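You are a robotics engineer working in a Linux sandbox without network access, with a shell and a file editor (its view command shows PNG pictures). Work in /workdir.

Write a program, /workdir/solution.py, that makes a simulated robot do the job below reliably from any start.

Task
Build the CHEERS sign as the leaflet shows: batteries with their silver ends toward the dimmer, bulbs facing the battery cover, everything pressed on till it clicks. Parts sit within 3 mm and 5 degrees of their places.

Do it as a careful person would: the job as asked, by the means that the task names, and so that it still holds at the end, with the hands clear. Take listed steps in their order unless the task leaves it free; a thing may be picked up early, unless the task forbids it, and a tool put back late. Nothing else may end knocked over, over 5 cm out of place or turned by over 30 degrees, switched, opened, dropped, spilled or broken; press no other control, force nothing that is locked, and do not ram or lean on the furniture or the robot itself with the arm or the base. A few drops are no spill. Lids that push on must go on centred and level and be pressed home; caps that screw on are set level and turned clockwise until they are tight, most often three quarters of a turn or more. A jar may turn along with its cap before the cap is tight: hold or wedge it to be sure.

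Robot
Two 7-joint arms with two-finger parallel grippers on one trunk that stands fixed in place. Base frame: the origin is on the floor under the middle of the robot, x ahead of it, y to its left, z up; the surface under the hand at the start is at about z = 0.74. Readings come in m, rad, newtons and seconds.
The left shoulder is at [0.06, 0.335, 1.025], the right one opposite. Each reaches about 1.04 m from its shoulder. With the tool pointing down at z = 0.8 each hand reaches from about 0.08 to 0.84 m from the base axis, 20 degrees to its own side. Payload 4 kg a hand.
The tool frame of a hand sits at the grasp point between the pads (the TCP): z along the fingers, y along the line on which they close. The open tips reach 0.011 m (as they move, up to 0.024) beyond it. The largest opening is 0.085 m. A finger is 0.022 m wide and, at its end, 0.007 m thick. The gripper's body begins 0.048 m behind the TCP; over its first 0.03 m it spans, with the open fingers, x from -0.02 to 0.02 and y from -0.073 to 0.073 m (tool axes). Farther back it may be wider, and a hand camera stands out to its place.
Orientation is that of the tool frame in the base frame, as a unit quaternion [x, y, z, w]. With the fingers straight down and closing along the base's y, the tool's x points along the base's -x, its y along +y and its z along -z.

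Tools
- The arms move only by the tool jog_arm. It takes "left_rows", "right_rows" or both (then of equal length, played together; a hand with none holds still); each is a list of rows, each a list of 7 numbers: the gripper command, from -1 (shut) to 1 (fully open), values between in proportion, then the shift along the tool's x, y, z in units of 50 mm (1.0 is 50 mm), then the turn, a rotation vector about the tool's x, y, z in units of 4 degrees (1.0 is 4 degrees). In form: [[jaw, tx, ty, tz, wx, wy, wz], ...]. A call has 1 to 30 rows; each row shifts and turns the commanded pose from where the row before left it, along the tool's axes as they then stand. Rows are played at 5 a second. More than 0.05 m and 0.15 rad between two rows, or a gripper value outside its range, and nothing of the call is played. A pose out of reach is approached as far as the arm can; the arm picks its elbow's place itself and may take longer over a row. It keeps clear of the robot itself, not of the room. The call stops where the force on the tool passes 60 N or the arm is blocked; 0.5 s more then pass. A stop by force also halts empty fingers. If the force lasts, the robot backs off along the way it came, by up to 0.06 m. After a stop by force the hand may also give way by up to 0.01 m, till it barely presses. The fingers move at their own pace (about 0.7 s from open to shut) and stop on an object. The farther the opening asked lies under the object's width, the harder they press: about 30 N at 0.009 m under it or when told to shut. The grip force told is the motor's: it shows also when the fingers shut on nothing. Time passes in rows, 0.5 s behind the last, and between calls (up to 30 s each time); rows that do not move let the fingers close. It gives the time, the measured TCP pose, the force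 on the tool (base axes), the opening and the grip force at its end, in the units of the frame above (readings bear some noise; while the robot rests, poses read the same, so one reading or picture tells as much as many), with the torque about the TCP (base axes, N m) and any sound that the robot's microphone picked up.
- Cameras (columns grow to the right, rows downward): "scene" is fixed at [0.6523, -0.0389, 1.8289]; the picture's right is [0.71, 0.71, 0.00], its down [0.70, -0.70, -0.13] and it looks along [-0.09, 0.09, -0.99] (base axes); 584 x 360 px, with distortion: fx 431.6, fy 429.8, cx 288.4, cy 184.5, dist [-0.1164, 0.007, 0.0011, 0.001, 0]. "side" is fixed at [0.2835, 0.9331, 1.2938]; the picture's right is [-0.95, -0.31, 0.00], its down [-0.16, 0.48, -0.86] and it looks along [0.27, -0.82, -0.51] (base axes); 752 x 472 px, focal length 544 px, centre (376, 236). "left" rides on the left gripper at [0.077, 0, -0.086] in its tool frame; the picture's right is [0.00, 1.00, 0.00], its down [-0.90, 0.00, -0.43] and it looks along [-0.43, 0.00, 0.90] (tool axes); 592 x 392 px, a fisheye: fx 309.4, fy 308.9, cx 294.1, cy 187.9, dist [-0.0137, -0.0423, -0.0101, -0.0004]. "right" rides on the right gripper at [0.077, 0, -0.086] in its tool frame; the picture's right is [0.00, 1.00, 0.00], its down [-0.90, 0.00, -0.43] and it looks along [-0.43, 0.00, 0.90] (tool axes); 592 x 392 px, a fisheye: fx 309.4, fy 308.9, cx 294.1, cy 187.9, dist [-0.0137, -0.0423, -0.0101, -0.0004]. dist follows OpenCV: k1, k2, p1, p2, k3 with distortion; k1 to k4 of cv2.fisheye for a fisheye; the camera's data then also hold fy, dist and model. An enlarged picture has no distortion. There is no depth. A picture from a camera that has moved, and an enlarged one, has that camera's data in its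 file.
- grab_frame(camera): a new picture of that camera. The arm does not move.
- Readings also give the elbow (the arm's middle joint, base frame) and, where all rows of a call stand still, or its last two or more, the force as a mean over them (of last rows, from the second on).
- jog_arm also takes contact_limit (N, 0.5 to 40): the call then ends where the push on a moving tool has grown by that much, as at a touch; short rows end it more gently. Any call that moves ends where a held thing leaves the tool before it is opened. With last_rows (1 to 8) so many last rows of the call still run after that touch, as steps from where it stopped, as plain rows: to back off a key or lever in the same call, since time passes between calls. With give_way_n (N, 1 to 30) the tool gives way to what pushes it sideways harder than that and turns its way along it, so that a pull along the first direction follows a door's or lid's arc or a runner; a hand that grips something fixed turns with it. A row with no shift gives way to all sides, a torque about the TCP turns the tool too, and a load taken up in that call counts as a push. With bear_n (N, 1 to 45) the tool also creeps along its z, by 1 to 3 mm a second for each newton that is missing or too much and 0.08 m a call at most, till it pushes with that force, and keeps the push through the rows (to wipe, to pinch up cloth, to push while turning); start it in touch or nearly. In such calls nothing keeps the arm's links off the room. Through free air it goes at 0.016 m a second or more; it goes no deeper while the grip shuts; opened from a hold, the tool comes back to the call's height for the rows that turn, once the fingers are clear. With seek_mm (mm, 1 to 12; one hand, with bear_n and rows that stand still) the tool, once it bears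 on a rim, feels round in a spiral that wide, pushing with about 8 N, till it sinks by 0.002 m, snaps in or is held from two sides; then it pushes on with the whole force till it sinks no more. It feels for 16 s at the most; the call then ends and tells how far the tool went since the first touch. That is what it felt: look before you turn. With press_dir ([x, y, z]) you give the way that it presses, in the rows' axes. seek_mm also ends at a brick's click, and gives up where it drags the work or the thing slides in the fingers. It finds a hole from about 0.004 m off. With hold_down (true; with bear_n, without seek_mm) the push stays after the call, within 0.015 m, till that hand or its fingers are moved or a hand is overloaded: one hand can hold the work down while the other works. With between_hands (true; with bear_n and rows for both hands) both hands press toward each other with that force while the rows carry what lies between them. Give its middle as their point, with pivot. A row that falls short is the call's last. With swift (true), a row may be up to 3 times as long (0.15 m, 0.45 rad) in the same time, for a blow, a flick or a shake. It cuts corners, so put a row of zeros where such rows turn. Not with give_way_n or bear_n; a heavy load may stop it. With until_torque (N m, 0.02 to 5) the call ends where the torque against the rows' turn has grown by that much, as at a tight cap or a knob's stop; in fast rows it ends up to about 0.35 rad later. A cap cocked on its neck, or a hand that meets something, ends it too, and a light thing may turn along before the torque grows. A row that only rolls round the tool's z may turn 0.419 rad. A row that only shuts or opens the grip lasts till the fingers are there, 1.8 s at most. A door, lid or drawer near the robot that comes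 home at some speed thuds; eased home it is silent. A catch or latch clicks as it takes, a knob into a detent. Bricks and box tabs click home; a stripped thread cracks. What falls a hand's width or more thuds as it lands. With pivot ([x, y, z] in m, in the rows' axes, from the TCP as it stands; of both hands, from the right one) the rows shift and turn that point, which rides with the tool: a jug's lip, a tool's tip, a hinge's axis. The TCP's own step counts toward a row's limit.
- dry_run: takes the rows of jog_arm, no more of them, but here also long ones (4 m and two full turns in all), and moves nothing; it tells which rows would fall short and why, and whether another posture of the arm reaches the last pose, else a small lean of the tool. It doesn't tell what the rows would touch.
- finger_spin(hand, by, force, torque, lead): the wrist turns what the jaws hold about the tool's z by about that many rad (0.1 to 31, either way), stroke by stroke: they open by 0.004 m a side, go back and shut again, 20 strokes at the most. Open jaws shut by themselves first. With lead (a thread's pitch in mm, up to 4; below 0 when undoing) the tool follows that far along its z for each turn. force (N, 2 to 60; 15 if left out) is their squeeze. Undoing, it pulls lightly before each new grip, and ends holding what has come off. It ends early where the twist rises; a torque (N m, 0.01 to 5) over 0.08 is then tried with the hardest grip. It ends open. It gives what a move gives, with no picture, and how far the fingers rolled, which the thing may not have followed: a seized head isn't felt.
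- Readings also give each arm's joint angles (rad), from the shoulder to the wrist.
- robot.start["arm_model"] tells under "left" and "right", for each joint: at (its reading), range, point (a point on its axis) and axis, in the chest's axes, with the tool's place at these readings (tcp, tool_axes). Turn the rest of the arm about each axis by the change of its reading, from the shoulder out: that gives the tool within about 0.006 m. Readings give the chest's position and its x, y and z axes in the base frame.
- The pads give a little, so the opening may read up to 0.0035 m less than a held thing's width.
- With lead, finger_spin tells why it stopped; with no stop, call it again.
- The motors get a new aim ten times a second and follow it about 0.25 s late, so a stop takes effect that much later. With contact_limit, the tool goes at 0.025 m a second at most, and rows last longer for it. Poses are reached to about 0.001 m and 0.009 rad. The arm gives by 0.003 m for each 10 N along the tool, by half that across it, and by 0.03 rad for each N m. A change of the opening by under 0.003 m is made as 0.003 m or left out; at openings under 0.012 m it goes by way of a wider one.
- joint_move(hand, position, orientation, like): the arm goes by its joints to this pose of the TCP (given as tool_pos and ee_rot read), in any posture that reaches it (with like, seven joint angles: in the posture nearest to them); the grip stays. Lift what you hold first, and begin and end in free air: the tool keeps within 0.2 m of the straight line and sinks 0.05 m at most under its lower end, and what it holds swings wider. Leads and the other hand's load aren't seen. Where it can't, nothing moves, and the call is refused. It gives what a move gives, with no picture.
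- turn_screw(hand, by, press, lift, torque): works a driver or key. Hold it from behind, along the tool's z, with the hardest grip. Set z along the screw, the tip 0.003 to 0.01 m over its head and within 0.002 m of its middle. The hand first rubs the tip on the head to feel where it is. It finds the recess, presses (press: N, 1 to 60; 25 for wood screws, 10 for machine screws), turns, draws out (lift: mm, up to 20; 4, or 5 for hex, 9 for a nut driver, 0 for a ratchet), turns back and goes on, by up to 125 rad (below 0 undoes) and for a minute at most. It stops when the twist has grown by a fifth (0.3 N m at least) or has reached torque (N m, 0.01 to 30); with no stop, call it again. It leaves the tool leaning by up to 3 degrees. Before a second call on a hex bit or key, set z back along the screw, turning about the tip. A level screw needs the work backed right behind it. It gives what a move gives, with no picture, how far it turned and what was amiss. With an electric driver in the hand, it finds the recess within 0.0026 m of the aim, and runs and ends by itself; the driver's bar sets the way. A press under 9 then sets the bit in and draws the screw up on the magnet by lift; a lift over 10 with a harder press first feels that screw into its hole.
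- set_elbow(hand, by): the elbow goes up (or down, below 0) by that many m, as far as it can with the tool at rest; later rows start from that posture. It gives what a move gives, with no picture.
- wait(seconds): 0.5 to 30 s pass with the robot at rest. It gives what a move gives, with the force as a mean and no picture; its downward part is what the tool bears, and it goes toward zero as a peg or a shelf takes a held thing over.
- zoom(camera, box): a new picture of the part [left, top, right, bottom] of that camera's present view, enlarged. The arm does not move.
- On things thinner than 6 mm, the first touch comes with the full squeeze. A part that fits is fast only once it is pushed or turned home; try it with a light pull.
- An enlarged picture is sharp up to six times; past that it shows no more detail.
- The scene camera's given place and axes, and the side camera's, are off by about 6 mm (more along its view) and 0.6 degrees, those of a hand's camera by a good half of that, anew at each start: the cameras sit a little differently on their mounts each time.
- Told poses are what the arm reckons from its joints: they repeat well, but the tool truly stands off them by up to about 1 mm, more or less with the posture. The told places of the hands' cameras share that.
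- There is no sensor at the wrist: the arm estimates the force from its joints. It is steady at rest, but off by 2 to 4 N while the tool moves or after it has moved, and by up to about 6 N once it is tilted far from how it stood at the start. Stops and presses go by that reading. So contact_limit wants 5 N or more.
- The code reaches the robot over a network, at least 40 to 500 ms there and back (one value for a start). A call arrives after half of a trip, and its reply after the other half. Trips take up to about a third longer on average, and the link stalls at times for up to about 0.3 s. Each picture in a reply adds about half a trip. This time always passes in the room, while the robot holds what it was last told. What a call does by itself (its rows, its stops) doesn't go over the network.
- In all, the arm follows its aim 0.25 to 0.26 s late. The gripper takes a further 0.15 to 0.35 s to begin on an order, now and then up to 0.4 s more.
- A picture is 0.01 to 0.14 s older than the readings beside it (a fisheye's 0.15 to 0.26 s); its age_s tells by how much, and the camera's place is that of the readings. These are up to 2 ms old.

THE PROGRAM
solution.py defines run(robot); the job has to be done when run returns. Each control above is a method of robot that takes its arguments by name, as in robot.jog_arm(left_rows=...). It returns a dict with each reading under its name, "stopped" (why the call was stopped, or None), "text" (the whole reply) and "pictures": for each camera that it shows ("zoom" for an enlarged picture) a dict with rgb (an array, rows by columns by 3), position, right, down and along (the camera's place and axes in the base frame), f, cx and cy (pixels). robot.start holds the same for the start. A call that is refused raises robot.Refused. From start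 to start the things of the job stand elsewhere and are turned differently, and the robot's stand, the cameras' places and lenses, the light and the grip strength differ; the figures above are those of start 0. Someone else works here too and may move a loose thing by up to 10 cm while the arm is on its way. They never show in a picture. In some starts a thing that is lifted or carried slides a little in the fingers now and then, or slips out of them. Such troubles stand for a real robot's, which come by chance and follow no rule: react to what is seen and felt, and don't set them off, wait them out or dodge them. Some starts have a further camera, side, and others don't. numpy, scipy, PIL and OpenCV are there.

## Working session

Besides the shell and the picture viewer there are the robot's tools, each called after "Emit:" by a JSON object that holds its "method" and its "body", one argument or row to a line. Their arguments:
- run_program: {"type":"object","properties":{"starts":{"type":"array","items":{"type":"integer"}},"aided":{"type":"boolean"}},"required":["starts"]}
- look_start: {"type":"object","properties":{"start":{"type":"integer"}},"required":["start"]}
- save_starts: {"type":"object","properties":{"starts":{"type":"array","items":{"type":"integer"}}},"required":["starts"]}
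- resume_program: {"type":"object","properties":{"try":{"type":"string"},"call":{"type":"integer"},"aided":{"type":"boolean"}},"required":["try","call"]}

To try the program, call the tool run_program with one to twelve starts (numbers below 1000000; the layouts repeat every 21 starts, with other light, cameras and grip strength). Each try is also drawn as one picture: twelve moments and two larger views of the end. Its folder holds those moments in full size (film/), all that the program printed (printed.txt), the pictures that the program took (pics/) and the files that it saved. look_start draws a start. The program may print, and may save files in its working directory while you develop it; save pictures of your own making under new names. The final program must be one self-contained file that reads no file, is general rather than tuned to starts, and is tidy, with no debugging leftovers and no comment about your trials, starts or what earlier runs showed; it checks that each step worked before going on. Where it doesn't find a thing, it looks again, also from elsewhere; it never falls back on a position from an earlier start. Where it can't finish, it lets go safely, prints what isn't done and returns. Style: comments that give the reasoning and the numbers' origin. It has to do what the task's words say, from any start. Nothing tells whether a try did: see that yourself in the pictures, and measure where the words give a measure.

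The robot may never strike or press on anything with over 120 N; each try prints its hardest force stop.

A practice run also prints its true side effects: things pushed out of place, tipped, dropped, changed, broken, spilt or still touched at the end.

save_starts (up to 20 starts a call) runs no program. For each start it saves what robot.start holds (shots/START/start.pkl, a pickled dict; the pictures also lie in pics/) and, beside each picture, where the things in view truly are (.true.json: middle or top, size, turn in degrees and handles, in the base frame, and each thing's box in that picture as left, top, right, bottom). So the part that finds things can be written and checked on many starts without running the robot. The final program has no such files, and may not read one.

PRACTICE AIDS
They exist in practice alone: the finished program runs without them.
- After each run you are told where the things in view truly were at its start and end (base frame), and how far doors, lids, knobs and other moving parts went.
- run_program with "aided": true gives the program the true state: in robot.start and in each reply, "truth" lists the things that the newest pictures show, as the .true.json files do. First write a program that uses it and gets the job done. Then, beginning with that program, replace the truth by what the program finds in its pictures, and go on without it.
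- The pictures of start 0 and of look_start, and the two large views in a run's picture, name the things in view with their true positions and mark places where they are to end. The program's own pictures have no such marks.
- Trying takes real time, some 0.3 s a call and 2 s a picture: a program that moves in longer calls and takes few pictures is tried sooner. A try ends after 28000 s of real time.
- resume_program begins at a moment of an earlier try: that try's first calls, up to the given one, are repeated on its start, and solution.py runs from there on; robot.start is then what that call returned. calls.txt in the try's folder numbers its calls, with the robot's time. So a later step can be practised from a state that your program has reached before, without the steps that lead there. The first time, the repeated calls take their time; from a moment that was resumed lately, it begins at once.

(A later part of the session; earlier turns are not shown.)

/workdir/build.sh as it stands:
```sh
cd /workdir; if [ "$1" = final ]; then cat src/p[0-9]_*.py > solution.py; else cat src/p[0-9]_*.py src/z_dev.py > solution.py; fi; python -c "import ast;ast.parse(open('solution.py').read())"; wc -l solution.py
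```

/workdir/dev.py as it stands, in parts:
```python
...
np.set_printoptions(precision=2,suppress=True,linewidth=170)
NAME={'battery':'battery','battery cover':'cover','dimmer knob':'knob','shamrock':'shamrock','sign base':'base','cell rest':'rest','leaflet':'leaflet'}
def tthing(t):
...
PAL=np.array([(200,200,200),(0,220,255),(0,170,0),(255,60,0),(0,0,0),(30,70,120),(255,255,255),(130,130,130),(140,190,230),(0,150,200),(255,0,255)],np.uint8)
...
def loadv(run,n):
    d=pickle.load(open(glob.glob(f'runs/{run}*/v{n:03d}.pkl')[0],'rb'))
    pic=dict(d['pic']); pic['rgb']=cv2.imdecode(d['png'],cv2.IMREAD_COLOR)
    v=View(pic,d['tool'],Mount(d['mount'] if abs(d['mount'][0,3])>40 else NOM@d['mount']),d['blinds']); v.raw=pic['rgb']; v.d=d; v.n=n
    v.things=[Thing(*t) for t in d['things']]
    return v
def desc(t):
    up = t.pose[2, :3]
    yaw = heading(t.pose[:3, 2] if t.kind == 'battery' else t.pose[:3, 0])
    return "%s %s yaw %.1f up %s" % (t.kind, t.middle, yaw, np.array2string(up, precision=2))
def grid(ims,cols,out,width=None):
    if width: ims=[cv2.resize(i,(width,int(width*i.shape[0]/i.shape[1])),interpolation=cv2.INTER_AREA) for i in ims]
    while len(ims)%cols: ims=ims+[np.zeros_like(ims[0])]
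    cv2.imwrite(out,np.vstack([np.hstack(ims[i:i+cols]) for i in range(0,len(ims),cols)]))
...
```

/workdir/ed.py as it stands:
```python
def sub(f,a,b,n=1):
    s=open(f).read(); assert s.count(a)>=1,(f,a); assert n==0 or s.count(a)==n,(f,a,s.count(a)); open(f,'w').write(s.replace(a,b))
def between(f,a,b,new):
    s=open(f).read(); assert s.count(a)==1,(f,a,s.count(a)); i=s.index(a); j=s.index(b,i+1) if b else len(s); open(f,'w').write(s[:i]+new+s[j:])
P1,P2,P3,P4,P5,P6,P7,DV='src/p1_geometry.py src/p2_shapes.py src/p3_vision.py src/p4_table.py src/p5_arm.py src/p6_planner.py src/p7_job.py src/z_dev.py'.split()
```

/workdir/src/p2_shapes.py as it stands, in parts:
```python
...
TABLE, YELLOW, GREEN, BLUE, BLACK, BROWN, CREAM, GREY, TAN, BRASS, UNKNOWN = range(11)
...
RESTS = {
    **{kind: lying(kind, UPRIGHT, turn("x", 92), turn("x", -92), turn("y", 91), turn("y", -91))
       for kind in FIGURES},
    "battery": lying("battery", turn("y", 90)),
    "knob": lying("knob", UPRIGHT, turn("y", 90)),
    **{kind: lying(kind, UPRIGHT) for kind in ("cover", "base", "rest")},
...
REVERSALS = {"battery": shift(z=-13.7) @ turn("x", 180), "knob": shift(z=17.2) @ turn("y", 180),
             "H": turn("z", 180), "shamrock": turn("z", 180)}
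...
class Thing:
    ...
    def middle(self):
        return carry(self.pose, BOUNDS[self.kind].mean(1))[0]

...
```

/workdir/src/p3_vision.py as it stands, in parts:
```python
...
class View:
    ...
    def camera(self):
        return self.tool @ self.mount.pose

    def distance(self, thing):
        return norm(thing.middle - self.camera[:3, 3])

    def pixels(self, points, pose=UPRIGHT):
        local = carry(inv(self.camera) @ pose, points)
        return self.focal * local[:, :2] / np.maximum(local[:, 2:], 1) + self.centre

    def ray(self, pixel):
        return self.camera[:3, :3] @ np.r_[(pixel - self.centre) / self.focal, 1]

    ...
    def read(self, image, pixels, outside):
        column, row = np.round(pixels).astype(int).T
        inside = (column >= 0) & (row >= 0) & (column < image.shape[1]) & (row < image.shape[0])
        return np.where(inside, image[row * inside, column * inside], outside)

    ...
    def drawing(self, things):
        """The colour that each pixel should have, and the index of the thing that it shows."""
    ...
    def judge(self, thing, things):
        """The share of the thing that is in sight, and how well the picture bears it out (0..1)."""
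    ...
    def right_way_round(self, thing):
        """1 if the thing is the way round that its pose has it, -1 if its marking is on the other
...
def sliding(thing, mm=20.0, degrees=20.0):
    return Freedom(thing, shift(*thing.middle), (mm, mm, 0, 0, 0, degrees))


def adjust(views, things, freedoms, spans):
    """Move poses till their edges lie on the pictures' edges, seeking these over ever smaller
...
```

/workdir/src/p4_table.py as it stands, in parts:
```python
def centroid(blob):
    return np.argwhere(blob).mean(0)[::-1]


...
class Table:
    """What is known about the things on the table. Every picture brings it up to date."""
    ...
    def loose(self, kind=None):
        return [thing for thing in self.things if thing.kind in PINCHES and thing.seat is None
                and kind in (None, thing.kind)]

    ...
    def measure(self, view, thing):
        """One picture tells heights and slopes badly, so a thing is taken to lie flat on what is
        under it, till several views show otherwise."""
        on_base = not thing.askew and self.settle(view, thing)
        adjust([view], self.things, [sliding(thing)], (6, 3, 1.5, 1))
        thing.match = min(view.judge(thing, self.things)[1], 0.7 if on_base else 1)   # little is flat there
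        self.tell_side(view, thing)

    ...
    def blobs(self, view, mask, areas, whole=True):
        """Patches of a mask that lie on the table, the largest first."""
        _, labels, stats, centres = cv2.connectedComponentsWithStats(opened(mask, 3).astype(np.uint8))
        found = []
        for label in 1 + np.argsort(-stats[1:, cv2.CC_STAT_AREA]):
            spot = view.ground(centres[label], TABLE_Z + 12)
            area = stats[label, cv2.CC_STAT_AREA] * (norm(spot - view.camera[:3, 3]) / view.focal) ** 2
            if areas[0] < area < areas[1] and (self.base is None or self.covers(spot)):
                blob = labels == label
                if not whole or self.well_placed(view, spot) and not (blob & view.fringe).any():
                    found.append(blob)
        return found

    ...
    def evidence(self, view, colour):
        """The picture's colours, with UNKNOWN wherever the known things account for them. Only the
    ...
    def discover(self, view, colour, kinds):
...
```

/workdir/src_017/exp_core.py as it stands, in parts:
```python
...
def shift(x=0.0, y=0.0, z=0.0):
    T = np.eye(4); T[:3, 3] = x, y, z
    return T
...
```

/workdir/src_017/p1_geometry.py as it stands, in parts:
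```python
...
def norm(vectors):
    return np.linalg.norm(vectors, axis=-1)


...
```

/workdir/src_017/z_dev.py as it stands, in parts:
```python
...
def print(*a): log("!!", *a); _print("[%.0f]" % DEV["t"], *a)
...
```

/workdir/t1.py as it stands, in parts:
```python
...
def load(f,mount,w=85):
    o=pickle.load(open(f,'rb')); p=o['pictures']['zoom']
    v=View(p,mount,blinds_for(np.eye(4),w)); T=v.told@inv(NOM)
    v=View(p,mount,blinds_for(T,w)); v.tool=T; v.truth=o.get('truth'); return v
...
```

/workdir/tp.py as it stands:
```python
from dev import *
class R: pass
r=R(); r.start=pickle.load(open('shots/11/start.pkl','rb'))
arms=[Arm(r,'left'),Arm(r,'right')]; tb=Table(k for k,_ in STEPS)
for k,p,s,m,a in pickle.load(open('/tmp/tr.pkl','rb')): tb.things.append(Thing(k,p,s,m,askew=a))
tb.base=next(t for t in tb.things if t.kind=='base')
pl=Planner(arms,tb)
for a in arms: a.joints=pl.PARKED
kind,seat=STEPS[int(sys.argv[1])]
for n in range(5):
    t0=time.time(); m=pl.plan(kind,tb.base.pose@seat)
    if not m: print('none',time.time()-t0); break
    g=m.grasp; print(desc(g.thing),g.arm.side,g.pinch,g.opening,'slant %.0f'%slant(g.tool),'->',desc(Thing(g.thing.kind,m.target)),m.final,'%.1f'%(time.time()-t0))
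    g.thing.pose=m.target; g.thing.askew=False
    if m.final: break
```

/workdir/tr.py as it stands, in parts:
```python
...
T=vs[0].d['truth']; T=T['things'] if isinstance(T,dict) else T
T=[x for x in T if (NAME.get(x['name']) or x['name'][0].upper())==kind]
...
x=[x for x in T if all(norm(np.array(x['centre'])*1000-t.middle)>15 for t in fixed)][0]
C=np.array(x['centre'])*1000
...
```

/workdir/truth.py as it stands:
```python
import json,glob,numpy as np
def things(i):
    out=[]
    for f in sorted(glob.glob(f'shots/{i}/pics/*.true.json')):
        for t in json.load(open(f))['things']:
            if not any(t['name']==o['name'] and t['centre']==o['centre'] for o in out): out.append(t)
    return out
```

```bash
cd /workdir && export OMP_NUM_THREADS=1 && python - <<'E'
from ed import *
sub(P4,'''        thing.match = min(view.judge(thing, self.things)[1], 0.7 if on_base else 1)   # little is flat there
''','''        # Little is flat on the base, and a knob on its side looks alike whichever way it points.
        vague = on_base or thing.kind == "knob" and abs(thing.pose[2, 2]) < 0.5
        thing.match = min(view.judge(thing, self.things)[1], 0.7 if vague else 1)
''')
E
cat > kn5.py <<'E'
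from dev import *
ims=[]
for a in sys.argv[1:]:
    run,n=a.split(':'); n=int(n)
    v=loadv(run,n); T=v.d['truth']; T=T['things'] if isinstance(T,dict) else T
    k=[x for x in T if x['name']=='dimmer knob'][0]; C=np.array(k['centre'])*1000
    t=Thing('knob',shift(C[0],C[1],740)@RESTS['knob'][0])
    things=[x for x in v.things if x.kind!='knob']+[t]
    adjust([v],things,[sliding(t)],(3,1.5,1))
    p=v.pixels(t.middle)[0].astype(int); r=int(36*v.focal/v.distance(t))
    def crop(im): return cv2.resize(cv2.getRectSubPix(im,(2*r,2*r),(float(p[0]),float(p[1]))),(170,170),interpolation=cv2.INTER_NEAREST)
    a=crop(np.clip(v.rgb*190,0,255).astype(np.uint8)[:,:,::-1].copy()); b=crop(PAL[v.colours]); c=crop(PAL[v.drawing(things)[0]])
    cv2.putText(a,'%d %.2f %d'%(n,v.judge(t,things)[1],v.right_way_round(t)),(2,14),0,.5,(0,0,255))
    ims.append(np.vstack([a,b,c]))
grid(ims,len(ims),'v/a.png')
E
python kn5.py 013_start5:11 016_start8:25 016_start9:14 016_start9:16 017_start14:25 017_start14:26
python tr.py 017_start17 knob 165 166 167 | tail -1; python tp.py 4
python - <<'E'
exec(open('dev.py').read())
L=pickle.load(open('/tmp/tr.pkl','rb'))
L=[(k,shift(*Thing(k,p).middle[:2],740)@RESTS['knob'][0]@REVERSALS['knob'] if k=='knob' else p,s,m,a) for k,p,s,m,a in L]
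pickle.dump(L,open('/tmp/tr.pkl','wb'))
E
python tp.py 4
```

```text
knob [410.66 138.44 751.2 ] yaw 122.1 up [-1.  0.  0.] 0.88 False tilt 90 [-0.34 -0.56  0.2 ] support 0
knob [410.66 138.44 751.2 ] yaw 122.1 up [-1.  0.  0.] left Pinch(middle=(0, 0, 10), axis=1, width=22.4, depths=(7, 4, 2), cost=0, fitting=28, leeway=7) 36.4 slant 0 -> knob [403.57 133.2  751.2 ] yaw 90.0 up [-1.  0.  0.] False 1.3
knob [403.57 133.2  751.2 ] yaw 90.0 up [-1.  0.  0.] left Pinch(middle=(0, 0, 13), axis=1, width=22.4, depths=(3, 1.5), cost=1, fitting=0, leeway=7) 36.4 slant 33 -> knob [403.57 133.2  748.6 ] yaw 90.0 up [0. 0. 1.] False 0.9
knob [403.57 133.2  748.6 ] yaw 90.0 up [0. 0. 1.] left Pinch(middle=(0, 0, 10), axis=1, width=22.4, depths=(7, 4, 2), cost=0, fitting=28, leeway=7) 36.4 slant 0 -> knob [528.3  123.44 774.6 ] yaw 119.4 up [0. 0. 1.] True 0.8
knob [410.66 138.44 748.6 ] yaw 180.0 up [-0.  0. -1.] right Pinch(middle=(0, 0, 4), axis=1, width=22.4, depths=(3, 1.5), cost=1, fitting=0, leeway=7) 36.4 slant 42 -> knob [403.57 133.2  751.2 ] yaw 60.0 up [-1.  0.  0.] False 1.5
knob [403.57 133.2  751.2 ] yaw 60.0 up [-1.  0.  0.] left Pinch(middle=(0, 0, 13), axis=1, width=22.4, depths=(3, 1.5), cost=1, fitting=0, leeway=7) 36.4 slant 33 -> knob [403.57 133.2  748.6 ] yaw 90.0 up [0. 0. 1.] False 0.9
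knob [403.57 133.2  748.6 ] yaw 90.0 up [0. 0. 1.] left Pinch(middle=(0, 0, 10), axis=1, width=22.4, depths=(7, 4, 2), cost=0, fitting=28, leeway=7) 36.4 slant 0 -> knob [528.3  123.44 774.6 ] yaw 119.4 up [0. 0. 1.] True 0.8
```

View /workdir/v/a.png

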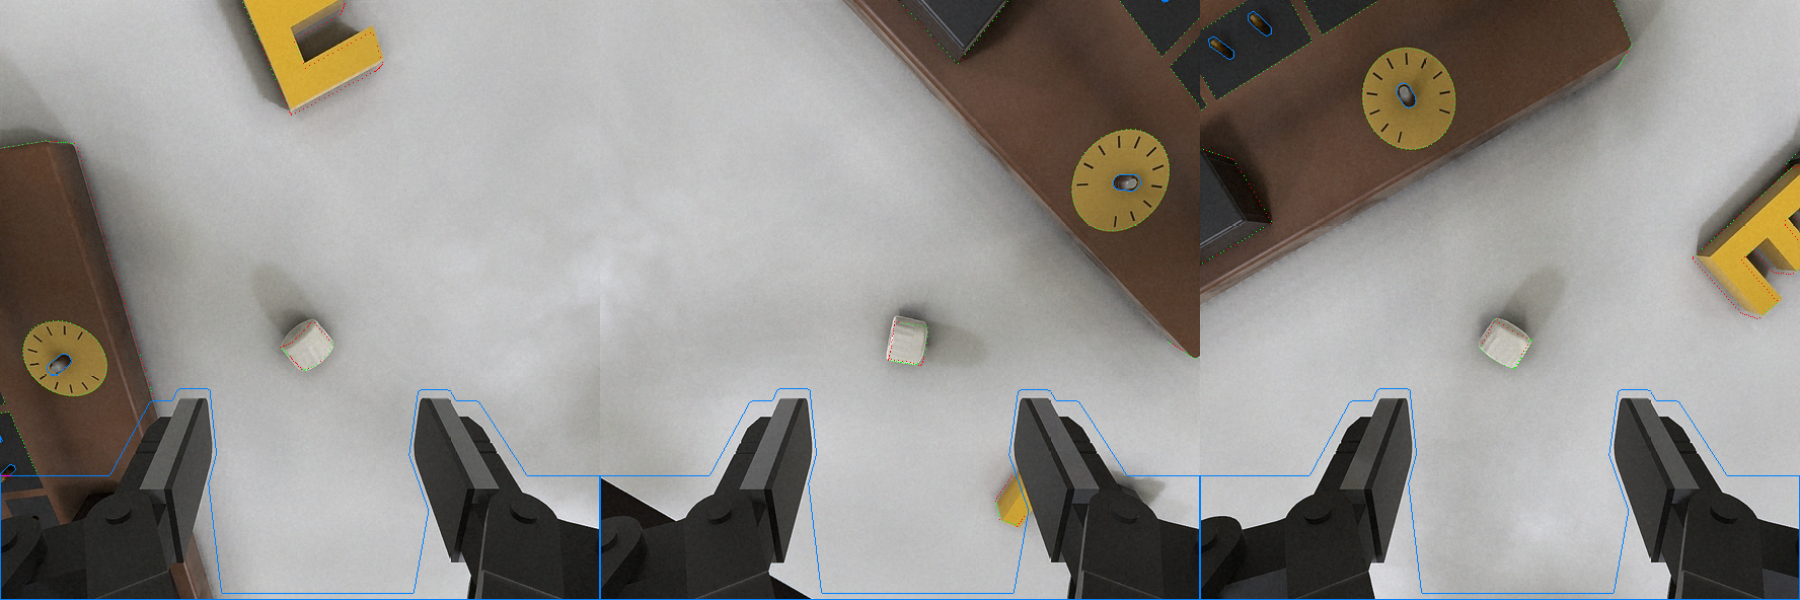

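```bash
cd /workdir && export OMP_NUM_THREADS=1 && python kn5.py 013_start5:11 016_start8:25 016_start9:14 016_start9:16 017_start14:25 017_start14:26
```

```text
(no output)
```

View /workdir/v/a.png

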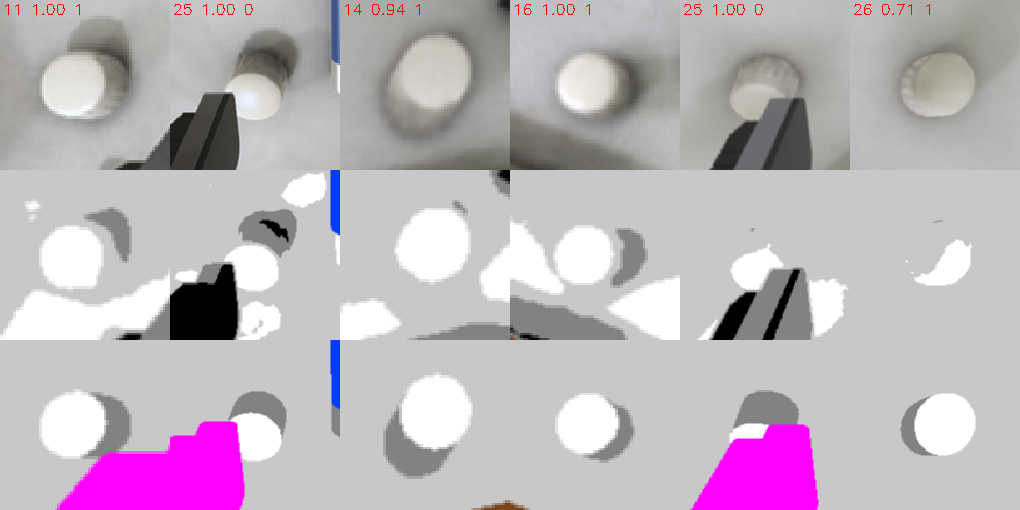

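```bash
cd /workdir && export OMP_NUM_THREADS=1 && python - <<'E'
exec(open('dev.py').read())
ims=[]
for n in (14,16):
    v=loadv('016_start9',n); T=v.d['truth']; T=T['things'] if isinstance(T,dict) else T
    k=[x for x in T if x['name']=='dimmer knob'][0]; C=np.array(k['centre'])*1000
    tb=Table(['knob']); tb.things=[t for t in v.things if t.kind!='knob']; tb.base=next(t for t in tb.things if t.kind=='base')
    ev=tb.evidence(v,CREAM); B=tb.blobs(v,ev==CREAM,tb.AREAS[CREAM])
    print(C,len(B),[ (int(b.sum()),centroid(b).round()) for b in B], v.pixels(C))
    t0=time.time(); tb.discover(v,CREAM,['knob']); print(time.time()-t0,[(desc(t),t.match) for t in tb.loose('knob')])
    ims+= [np.clip(v.rgb*190,0,255).astype(np.uint8)[:,:,::-1],PAL[ev]]
grid(ims,4,'v/a.png',400)
E
```

```text
[645.  55. 749.] 4 [(413, array([504., 307.])), (332, array([508., 348.])), (260, array([359., 536.])), (173, array([59., 19.]))] [[454.92  48.46]]
1.270409345626831 []
[645.  55. 749.] 1 [(250, array([117., 160.]))] [[134.46 338.23]]
0.4357614517211914 []
```

View /workdir/v/a.png

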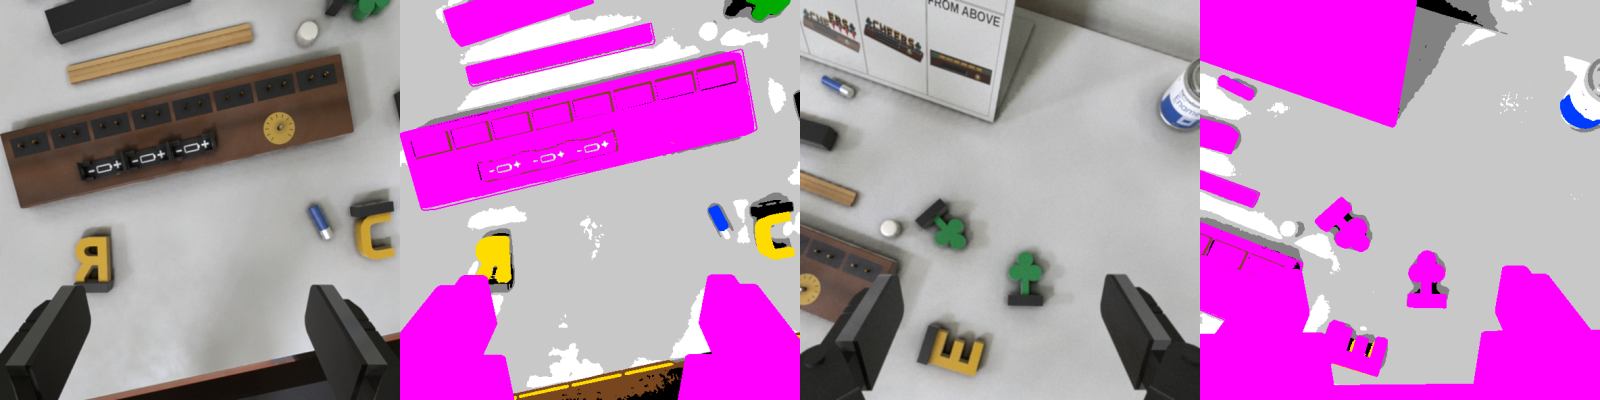

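```bash
cd /workdir && export OMP_NUM_THREADS=1 && python - <<'E'
from ed import *
sub(P4,'''            area = stats[label, cv2.CC_STAT_AREA] * (norm(spot - view.camera[:3, 3]) / view.focal) ** 2
''','''            stretch = norm(view.ray(centres[label])) ** 3   # of areas toward the picture's edge
            area = stats[label, cv2.CC_STAT_AREA] * (norm(spot - view.camera[:3, 3]) / view.focal) ** 2 / stretch
''')
E
cat t7.py; (timeout 570 python t7.py "ST" > /tmp/t7.txt 2>&1 &); timeout 570 python t3.py "range(0,20)" 2>&1 | tail -24 | cut -c1-200
```

```text
from dev import *
import truth
JJ=[]
def cmp(tb,T):
    miss=[];used=set();errs=[]
    for t in T:
        if t.kind in('leaflet',): continue
        c=[x for x in tb.things if x.kind==t.kind and norm(x.middle-t.middle)<12]
        if not c: miss.append(desc(t)); continue
        x=c[0]; used.add(x)
        if t.kind=='battery': a=angle(x.pose[:3,2],t.pose[:3,2])
        else: a=min(norm(untwist(inv(x.pose@w)@t.pose)[3:]) for w in twins(t.kind))
        JJ.append(x.sided) if x.kind in REVERSALS and x.sided==0 and print('unsided',desc(x)) else 0; errs.append((norm((x.middle-t.middle)),a))
        if a>6 or errs[-1][0]>5: print('    OFF',desc(x),'true',desc(t))
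    for m in miss: print('    MISS',m)
    for x in tb.things:
        if x not in used and x.kind!='leaflet': print('    FALSE',desc(x))
    print('    err max',np.max(errs,0),'mean',np.mean(errs,0))
if __name__=='__main__':
  for s in eval(sys.argv[1]):
    vs,T=load008(s); T=[tthing(t) for t in truth.things(s)]; tb=Table(k for k,_ in STEPS); t0=time.time()
    ok=tb.find_base(vs[0]); b=next(t for t in T if t.kind=='base')
    print(s,ok,untwist(inv(b.pose)@tb.base.pose),'%.1f'%(time.time()-t0),)
    t0=time.time(); lf=sighted_leaflet(vs[8],vs[9],tb.base); tl=[t for t in T if t.kind=='leaflet']
    0 and print('    leaflet',lf and (lf.pose[:2,3],heading(lf.pose[:3,0])),tl and (tl[0].pose[:2,3],heading(tl[0].pose[:3,0])),'%.1f'%(time.time()-t0))
    if lf: tb.things.append(lf)
    t0=time.time()
    for v in vs[10:]:
        before=list(tb.things); tb.follow_base(v); tb.update(v)
        for t in before:
            if t not in tb.things: print('    v%d lost'%v.n,desc(t),np.round(v.judge(t,tb.things+[t]),2))
    print('    t %.1f'%(time.time()-t0)); cmp(tb,T)
0 bat:L0 bat:L0 bat:R6/6TTL0 cov:L0 kno:L0 sha:R1L0 C:R1L0 H:L1L1L0 E:R1L0 E:L1L1L0 R:L1L0 S:L1L1R0 sha:R1L0 | 14s max 5.9 trav 304 legs 79
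1 bat:L0 bat:L0 bat:R0/6 cov:L0 kno:L0 sha:R1L0 C:L1L0 H:L1L0 E:L1L0 E:R1L0 R:L1R0 S:L1R0 sha:R1R1L0 | 7s max 0.9 trav 279 legs 77
2 bat:L0 bat:L0 bat:L0 cov:L0 kno:L0 sha:R1L0 C:R1L1L0 H:L1L0 E:L1L0 E:R1L1L0 R:L1L0 S:L1/6tL1R0 sha:R1L0 | 7s max 0.6 trav 318 legs 90
3 bat:L0 bat:L0 bat:R0R0 cov:L0 kno:R0 sha:R1L0 C:R1R1L0 H:L1L1L0 E:L1L1L0 E:R1L1R0 R:L1L1R0 S:L1L1R0 sha:R1L0 | 9s max 0.6 trav 347 legs 81
4 bat:L0 bat:L0 bat:L2tL0 cov:L0/6 kno:L0 sha:R1L0 C:R1L0 H:L1L0 E:L1L0 E:R1R1L0 R:L1L0 S:L1L1R0 sha:R1R0 | 8s max 0.9 trav 277 legs 86
5 bat:L0 bat:L0 bat:L0 cov:L2/11L0 kno:L0 sha:R1L0 C:R1L1L0 H:L1L1L0 E:L1/6L1L0 E:R1R1L0 R:L3L1R0 S:L1L1R0 sha:R1R0 | 9s max 1.0 trav 316 legs 91
6 bat:L0 bat:R0 bat:R0 cov:L0 kno:R0 sha:R1L0 C:R1L1L0 H:L1L1L0 E:L1L0 E:L1L1L0 R:L1L0 S:L1L1R0 sha:L1L1R0 | 8s max 0.7 trav 325 legs 84
7 bat:L0 bat:L0 bat:R0 cov:R0R0 kno:R0 sha:L1L0 C:R1R1L0 H:L1L0 E:L1L1L0 E:R1L1R0 R:L1L0 S:L1L1R0 sha:L1R1R0 | 8s max 0.4 trav 324 legs 100
8 bat:L0 bat:L0 bat:L2L0 cov:L0 kno:L0 sha:R1L0 C:R1L0 H:L1L0 E:L1L0 E:R1R1L0 R:L1L1L0 S:L1L1L0 sha:L1L1R0 | 8s max 0.7 trav 265 legs 85
9 bat:L0/6 bat:L0 bat:L6tL0 cov:L0 kno:L0 sha:R1L0 C:R1L1L0 H:L1L0 E:L1L0 E:R1L0 R:L1L1L0 S:L1L0 sha:R1R1L0 | 8s max 1.3 trav 311 legs 87
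10 bat:L0 bat:L0 bat:R0 cov:R0L0 kno:R0 sha:R1L0 C:R1L1L0 H:R1L1L0 E:R1L1L0 E:L1L1L0 R:L1L0 S:L1L1R0 sha:R1L0 | 8s max 0.5 trav 338 legs 88
11 bat:L0 bat:L0 bat:R0 cov:L0 kno:L0 sha:R1L0 C:R1L0 H:L1L0 E:R1L0 E:L1L0 R:L1/6L1L0 S:L2tL1L0 sha:R2TR0 | 10s max 1.5 trav 280 legs 86
12 bat:L0 bat:L0 bat:R0 cov:L0 kno:R0 sha:R1L0 C:R1L1L0 H:L1L1L0 E:L1L0 E:R1R1L0 R:L1L1R0 S:L1R0 sha:L1R0 | 7s max 0.7 trav 336 legs 84
13 bat:L0 bat:R0 bat:L0L0 cov:L0 kno:R0 sha:R1L0 C:R1L1L0 H:L1L0 E:L1L0 E:L1L1L0 R:L1L1L0 S:L1L0 sha:R1L0 | 8s max 0.7 trav 304 legs 91
14 bat:L0/6 bat:L3L0 bat:L6tL0 cov:L0/6 kno:L0 sha:R1L0 C:R1L0 H:L2tL1tL1L1L0 E:L1L0 E:L1L1L0 R:L1L1L0 S:L1L0 sha:R1L1R0 | 12s max 1.9 trav 342 legs 95
15 bat:R0 bat:L0 bat:L0 cov:L0 kno:R0 sha:R1L1L0 C:R1L0 H:L1L1L0 E:L1L0 E:R1R1L0 R:L1tR0 S:L1L1R0 sha:R1R1L0 | 9s max 0.6 trav 315 legs 82
16 bat:L0 bat:R0 bat:L0 cov:L0/6 kno:L0 sha:L1L0 C:R1L0 H:L1L1L0 E:R1L0 E:L1L1L0 R:L1L0 S:L1R1L0 sha:R1L0 | 8s max 0.7 trav 306 legs 79
17 bat:L0 bat:L0 bat:L0 cov:L0 kno:L0 sha:L1L1L0 C:R1L0 H:L1L0 E:L1L0 E:L1L0 R:L1L1L0 S:L1L0 sha:R1R1L0 | 8s max 0.9 trav 281 legs 91
18 bat:L0 bat:R0 bat:R6tL0 cov:L0/6 kno:R0 sha:R1L0 C:R1L0 H:L2tR1L0 E:L1L0 E:R1L0 R:L1L1R0 S:L1R0 sha:R1R0 | 10s max 1.8 trav 305 legs 79
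19 bat:L0 bat:L0 bat:R0R0 cov:L0/6 kno:R0 sha:R1L0 C:R1L0 H:L1L1L0 E:L1L0 E:R1L0 R:L1L0 S:L1R0 sha:R1R0 | 7s max 0.4 trav 304 legs 75
```

```bash
cd /workdir && sleep 20; cat /tmp/t7.txt | cut -c1-170; pgrep -f t7.py
```

```text
1 True [ 0.17  0.7   0.    0.    0.   -0.26] 0.2
    t 13.7
    OFF knob [442.45  50.61 748.6 ] yaw 11.8 up [0. 0. 1.] true knob [443.   51.  748.6] yaw 35.0 up [0. 0. 1.]
    err max [2.46 6.78] mean [1.19 0.83]
2 True [ 0.07  0.48  0.    0.    0.   -0.08] 0.2
    t 10.1
    err max [2.87 4.83] mean [1.47 0.84]
3 True [-0.21 -0.24  0.    0.    0.    0.13] 0.2
    t 14.4
    OFF knob [ 619.8  -172.16  748.6 ] yaw -12.8 up [0. 0. 1.] true knob [ 620.  -172.   748.6] yaw -170.0 up [0. 0. 1.]
    err max [2.01 7.16] mean [0.88 0.83]
4 True [-0.49 -0.14  0.    0.    0.   -0.02] 0.2
    t 15.6
    OFF rest [728.98 160.45 743.  ] yaw 87.1 up [0. 0. 1.] true rest [724. 159. 743.] yaw -93.0 up [0. 0. 1.]
    err max [5.19 5.15] mean [2.09 0.62]
6 True [-0.21  1.9   0.    0.    0.   -0.41] 0.2
    t 13.9
    OFF knob [ 703.13 -158.88  748.6 ] yaw -8.9 up [0. 0. 1.] true knob [ 703.  -158.   748.6] yaw 120.0 up [0. 0. 1.]
    err max [3.71 6.08] mean [2.22 0.86]
7 True [ 0.28  0.14  0.    0.    0.   -0.07] 0.2
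    t 9.8
    OFF rest [711.87 119.4  743.  ] yaw 84.2 up [0. 0. 1.] true rest [709. 128. 743.] yaw -96.0 up [0. 0. 1.]
    MISS shamrock [ 388.21 -129.86  751.01] yaw -56.0 up [ 0.    1.   -0.03]
    err max [9.07 0.8 ] mean [1.47 0.31]
8 True [ 0.15  0.07  0.    0.    0.   -0.13] 0.2
    t 11.1
    OFF knob [402.54 271.98 748.6 ] yaw -7.2 up [0. 0. 1.] true knob [402.  272.  748.6] yaw -165.0 up [0. 0. 1.]
    MISS E [ 670. -231.  751.] yaw 62.0 up [ 0.    1.   -0.03]
    err max [4.   7.17] mean [1.63 0.91]
9 True [0.3  0.   0.   0.   0.   0.02] 0.2
    v14 lost rest [665.23 251.28 743.  ] yaw 90.2 up [0. 0. 1.] [1.   0.77]
    t 8.9
    OFF knob [643.77  54.26 748.6 ] yaw 6.1 up [0. 0. 1.] true knob [645.   55.  748.6] yaw -45.0 up [0. 0. 1.]
    MISS R [410. 405. 751.] yaw 78.0 up [ 0.    1.   -0.03]
    err max [2.1  6.15] mean [0.96 0.92]
10 True [ 0.23  1.48  0.    0.    0.   -0.39] 0.2
    t 10.6
    err max [3.86 1.18] mean [1.75 0.51]
11 True [-0.06  0.48  0.    0.    0.   -0.1 ] 0.2
    v14 lost rest [665.05 249.76 743.  ] yaw 90.0 up [0. 0. 1.] [1.   0.77]
    t 12.7
    err max [2.14 1.07] mean [0.96 0.35]
12 True [-0.9   1.24  0.    0.    0.   -0.11] 0.2
    t 16.4
    err max [2.96 2.97] mean [1.31 0.45]
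```

```bash
cd /workdir && sh build.sh && cp -r src src_018
```

```text
2001 solution.py
```

Emit:
{"method": "run_program", "body": {
  "starts": [12,17,18,19,0,3],
  "aided": true
}}

```text
start 12: the program ran to its end; ended at 1393 s after 679 calls; force stops 0; side effects: none; picture: runs/018_start12/film.png
truly, at the start (base frame, m): battery middle [0.573, 0.397, 0.747], turned 9.0 degrees; battery middle [0.656, -0.179, 0.747], turned 33.0 degrees; battery middle [0.477, 0.143, 0.747], turned 113.0 degrees; battery cover middle [0.768, 0.166, 0.751], turned -86.0 degrees; dimmer knob middle [0.698, -0.243, 0.749], turned -80.0 degrees; shamrock middle [0.534, -0.286, 0.751], turned -174.0 degrees; c letter middle [0.798, -0.315, 0.751], turned 168.0 degrees; h letter middle [0.643, 0.552, 0.751], turned 87.0 degrees; e letter middle [0.486, 0.513, 0.751], turned -84.0 degrees; e letter middle [0.745, -0.131, 0.751], turned 101.0 degrees; r letter middle [0.723, 0.391, 0.751], turned -16.0 degrees; s letter middle [0.479, 0.382, 0.751], turned 56.0 degrees; shamrock middle [0.429, 0.043, 0.751], turned 102.0 degrees; sign base middle [0.605, 0.1, 0.762], turned -90.0 degrees; cell rest middle [0.715, 0.1, 0.743], turned -90.0 degrees
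truly, at the end (base frame, m): battery middle [0.581, 0.143, 0.777], turned -90.0 degrees; battery middle [0.581, 0.085, 0.777], turned -90.0 degrees; battery middle [0.581, 0.201, 0.777], turned -90.0 degrees; battery cover middle [0.581, 0.143, 0.778], turned -90.0 degrees; dimmer knob middle [0.581, -0.03, 0.775], turned -74.0 degrees; shamrock middle [0.632, -0.089, 0.802], turned -90.0 degrees; c letter middle [0.632, 0.235, 0.804], turned -90.0 degrees; h letter middle [0.632, 0.181, 0.804], turned -90.0 degrees; e letter middle [0.632, 0.127, 0.804], turned -90.0 degrees; e letter middle [0.632, 0.073, 0.804], turned -90.0 degrees; r letter middle [0.632, 0.019, 0.804], turned -90.0 degrees; s letter middle [0.632, -0.035, 0.804], turned -90.0 degrees; shamrock middle [0.632, 0.289, 0.802], turned -89.0 degrees; sign base middle [0.605, 0.1, 0.762], turned -90.0 degrees
[151] Setback: the battery is not where it was
[1393] END pictures 95

start 17: the program ran to its end; ended at 1363 s after 693 calls; force stops 0; side effects: none; picture: runs/018_start17/film.png
truly, at the start (base frame, m): battery middle [0.638, 0.577, 0.747], turned -158.0 degrees; battery middle [0.672, -0.037, 0.747], turned 108.0 degrees; battery middle [0.45, 0.325, 0.747], turned -117.0 degrees; battery cover middle [0.728, 0.233, 0.751], turned -78.0 degrees; dimmer knob middle [0.673, 0.071, 0.749], turned 7.0 degrees; shamrock middle [0.751, -0.03, 0.751], turned 19.0 degrees; c letter middle [0.597, -0.069, 0.751], turned 47.0 degrees; h letter middle [0.752, 0.47, 0.751], turned -21.0 degrees; e letter middle [0.469, 0.728, 0.751], turned 75.0 degrees; e letter middle [0.393, -0.011, 0.751], turned -163.0 degrees; r letter middle [0.716, 0.415, 0.751], turned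 -120.0 degrees; s letter middle [0.381, 0.442, 0.751], turned 91.0 degrees; shamrock middle [0.662, -0.205, 0.751], turned 145.0 degrees; sign base middle [0.555, 0.25, 0.762], turned -90.0 degrees; cell rest middle [0.665, 0.25, 0.743], turned -90.0 degrees
truly, at the end (base frame, m): battery middle [0.532, 0.293, 0.777], turned -90.0 degrees; battery middle [0.532, 0.235, 0.777], turned -90.0 degrees; battery middle [0.531, 0.351, 0.777], turned -90.0 degrees; battery cover middle [0.531, 0.293, 0.778], turned -90.0 degrees; dimmer knob middle [0.531, 0.12, 0.775], turned 38.0 degrees; shamrock middle [0.582, 0.439, 0.802], turned -90.0 degrees; c letter middle [0.582, 0.385, 0.804], turned -90.0 degrees; h letter middle [0.582, 0.331, 0.804], turned -90.0 degrees; e letter middle [0.582, 0.223, 0.804], turned -90.0 degrees; e letter middle [0.582, 0.277, 0.804], turned -90.0 degrees; r letter middle [0.582, 0.169, 0.804], turned -90.0 degrees; s letter middle [0.582, 0.115, 0.804], turned -90.0 degrees; shamrock middle [0.583, 0.061, 0.802], turned -90.0 degrees; sign base middle [0.555, 0.25, 0.762], turned -90.0 degrees; cell rest middle [0.665, 0.25, 0.743], turned -90.0 degrees
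[504] Setback: the base did not look as expected, and has been located anew
[624] Setback: the fingers did not close on the H as they should
[628] Setback: the H is not where it was
[987] Setback: the R has slipped out of the fingers
[1363] END pictures 98

start 18: the program ran to its end; ended at 1421 s after 661 calls; force stops 0; side effects: none; picture: runs/018_start18/film.png
truly, at the start (base frame, m): battery middle [0.425, 0.161, 0.747], turned -129.0 degrees; battery middle [0.79, -0.086, 0.747], turned -76.0 degrees; battery middle [0.708, -0.354, 0.747], turned -41.0 degrees; battery cover middle [0.771, 0.072, 0.751], turned -83.0 degrees; dimmer knob middle [0.619, -0.263, 0.749], turned -118.0 degrees; shamrock middle [0.579, -0.418, 0.751], turned 147.0 degrees; c letter middle [0.403, -0.208, 0.751], turned -151.0 degrees; h letter middle [0.7, 0.255, 0.751], turned 49.0 degrees; e letter middle [0.538, 0.39, 0.751], turned 132.0 degrees; e letter middle [0.502, -0.253, 0.751], turned 131.0 degrees; r letter middle [0.413, 0.346, 0.751], turned -49.0 degrees; s letter middle [0.738, 0.367, 0.751], turned -146.0 degrees; shamrock middle [0.702, -0.237, 0.751], turned 171.0 degrees; sign base middle [0.605, 0.05, 0.762], turned -90.0 degrees
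truly, at the end (base frame, m): battery middle [0.581, 0.151, 0.777], turned -90.0 degrees; battery middle [0.582, 0.035, 0.777], turned -90.0 degrees; battery middle [0.581, 0.093, 0.777], turned -90.0 degrees; battery cover middle [0.581, 0.093, 0.778], turned -90.0 degrees; dimmer knob middle [0.581, -0.08, 0.775], turned -105.0 degrees; shamrock middle [0.632, -0.139, 0.802], turned -90.0 degrees; c letter middle [0.632, 0.185, 0.804], turned -90.0 degrees; h letter middle [0.632, 0.131, 0.804], turned -90.0 degrees; e letter middle [0.632, 0.077, 0.804], turned -89.0 degrees; e letter middle [0.632, 0.023, 0.804], turned -90.0 degrees; r letter middle [0.632, -0.031, 0.804], turned -90.0 degrees; s letter middle [0.632, -0.085, 0.804], turned -90.0 degrees; shamrock middle [0.632, 0.239, 0.802], turned -89.0 degrees
[348] Setback: the cover is not where it was
[1421] END pictures 94

start 19: the program ran to its end; ended at 1295 s after 635 calls; force stops 0; side effects: none; picture: runs/018_start19/film.png
truly, at the start (base frame, m): battery middle [0.713, 0.408, 0.747], turned -24.0 degrees; battery middle [0.778, -0.047, 0.747], turned 173.0 degrees; battery middle [0.507, 0.071, 0.747], turned -156.0 degrees; battery cover middle [0.783, 0.131, 0.751], turned -87.0 degrees; dimmer knob middle [0.828, -0.148, 0.749], turned -22.0 degrees; shamrock middle [0.764, -0.282, 0.751], turned -19.0 degrees; c letter middle [0.721, -0.134, 0.751], turned -10.0 degrees; h letter middle [0.638, 0.573, 0.751], turned 87.0 degrees; e letter middle [0.385, 0.18, 0.751], turned 122.0 degrees; e letter middle [0.624, -0.274, 0.751], turned 126.0 degrees; r letter middle [0.414, 0.385, 0.751], turned 69.0 degrees; s letter middle [0.756, 0.296, 0.751],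 turned -10.0 degrees; shamrock middle [0.527, -0.329, 0.751], turned -2.0 degrees; sign base middle [0.605, 0.1, 0.762], turned -90.0 degrees
truly, at the end (base frame, m): battery middle [0.581, 0.143, 0.777], turned -90.0 degrees; battery middle [0.581, 0.085, 0.777], turned -90.0 degrees; battery middle [0.581, 0.201, 0.777], turned -90.0 degrees; battery cover middle [0.581, 0.143, 0.778], turned -90.0 degrees; dimmer knob middle [0.581, -0.03, 0.775], turned 14.0 degrees; shamrock middle [0.632, 0.289, 0.802], turned -90.0 degrees; c letter middle [0.632, 0.235, 0.804], turned -90.0 degrees; h letter middle [0.632, 0.181, 0.804], turned -90.0 degrees; e letter middle [0.632, 0.127, 0.804], turned -90.0 degrees; e letter middle [0.632, 0.073, 0.804], turned -90.0 degrees; r letter middle [0.632, 0.019, 0.804], turned -90.0 degrees; s letter middle [0.632, -0.035, 0.804], turned -90.0 degrees; shamrock middle [0.632, -0.089, 0.802], turned -90.0 degrees; sign base middle [0.605, 0.1, 0.762], turned -90.0 degrees
[531] Setback: the base did not look as expected, and has been located anew
[1295] END pictures 91

start 0: the program ran to its end; ended at 1440 s after 711 calls; force stops 0; side effects: none; picture: runs/018_start0/film.png
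truly, at the start (base frame, m): battery middle [0.633, 0.06, 0.747], turned -111.0 degrees; battery middle [0.577, 0.435, 0.747], turned 123.0 degrees; battery middle [0.438, 0.148, 0.747], turned -66.0 degrees; battery cover middle [0.729, 0.032, 0.751], turned 100.0 degrees; dimmer knob middle [0.463, 0.076, 0.749], turned 169.0 degrees; shamrock middle [0.475, -0.129, 0.751], turned -91.0 degrees; c letter middle [0.428, -0.022, 0.751], turned 163.0 degrees; h letter middle [0.661, 0.315, 0.751], turned -93.0 degrees; e letter middle [0.721, 0.402, 0.751], turned 33.0 degrees; e letter middle [0.58, -0.291, 0.751], turned -113.0 degrees; r letter middle [0.596, 0.516, 0.751], turned 72.0 degrees; s letter middle [0.423, 0.298, 0.751], turned -56.0 degrees; shamrock middle [0.345, -0.157, 0.751], turned 93.0 degrees; sign base middle [0.555, 0.15, 0.762], turned -90.0 degrees; cell rest middle [0.665, 0.15, 0.743], turned -90.0 degrees
truly, at the end (base frame, m): battery middle [0.532, 0.135, 0.777], turned -90.0 degrees; battery middle [0.531, 0.193, 0.777], turned -90.0 degrees; battery middle [0.531, 0.251, 0.777], turned -90.0 degrees; battery cover middle [0.531, 0.193, 0.778], turned 90.0 degrees; dimmer knob middle [0.531, 0.02, 0.775], turned 158.0 degrees; shamrock middle [0.582, 0.339, 0.802], turned -89.0 degrees; c letter middle [0.582, 0.285, 0.804], turned -90.0 degrees; h letter middle [0.582, 0.231, 0.804], turned -90.0 degrees; e letter middle [0.582, 0.123, 0.804], turned -90.0 degrees; e letter middle [0.582, 0.177, 0.804], turned -90.0 degrees; r letter middle [0.582, 0.069, 0.804], turned -90.0 degrees; s letter middle [0.582, 0.015, 0.804], turned -90.0 degrees; shamrock middle [0.582, -0.039, 0.802], turned -90.0 degrees; sign base middle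 [0.555, 0.15, 0.762], turned -90.0 degrees
[347] Setback: the battery lies otherwise than was thought
[1440] END pictures 112

start 3: the program ran to its end; ended at 1600 s after 753 calls; force stops 0; side effects: none; picture: runs/018_start3/film.png
truly, at the start (base frame, m): battery middle [0.754, 0.099, 0.747], turned 150.0 degrees; battery middle [0.774, -0.092, 0.747], turned -31.0 degrees; battery middle [0.45, 0.087, 0.747], turned 97.0 degrees; battery cover middle [0.757, 0.263, 0.751], turned 92.0 degrees; dimmer knob middle [0.62, -0.172, 0.749], turned -170.0 degrees; shamrock middle [0.42, -0.026, 0.751], turned -28.0 degrees; c letter middle [0.705, -0.173, 0.751], turned 132.0 degrees; h letter middle [0.456, 0.429, 0.751], turned -85.0 degrees; e letter middle [0.447, 0.156, 0.751], turned 157.0 degrees; e letter middle [0.758, -0.015, 0.751], turned 78.0 degrees; r letter middle [0.671, 0.306, 0.751], turned 84.0 degrees; s letter middle [0.581, 0.364, 0.751], turned 9.0 degrees; shamrock middle [0.451, -0.189, 0.751], turned 99.0 degrees; sign base middle [0.555, 0.1, 0.762], turned -90.0 degrees; cell rest middle [0.665, 0.1, 0.743], turned -90.0 degrees
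truly, at the end (base frame, m): battery middle [0.531, 0.143, 0.777], turned -90.0 degrees; battery middle [0.531, 0.085, 0.777], turned -90.0 degrees; battery middle [0.531, 0.201, 0.777], turned -90.0 degrees; battery cover middle [0.531, 0.143, 0.778], turned 90.0 degrees; dimmer knob middle [0.531, -0.03, 0.775], turned -158.0 degrees; shamrock middle [0.582, 0.289, 0.802], turned -90.0 degrees; c letter middle [0.582, 0.235, 0.804], turned -90.0 degrees; h letter middle [0.582, 0.181, 0.804], turned -90.0 degrees; e letter middle [0.582, 0.127, 0.804], turned -90.0 degrees; e letter middle [0.582, 0.073, 0.804], turned -90.0 degrees; r letter middle [0.582, 0.019, 0.804], turned -90.0 degrees; s letter middle [0.582, -0.035, 0.804], turned -90.0 degrees; shamrock middle [0.582, -0.089, 0.802], turned -90.0 degrees; sign base middle [0.555, 0.1, 0.762], turned -90.0 degrees
[217] Setback: the fingers did not close on the battery as they should
[231] Setback: the battery is not where it was
[1600] END pictures 106
```

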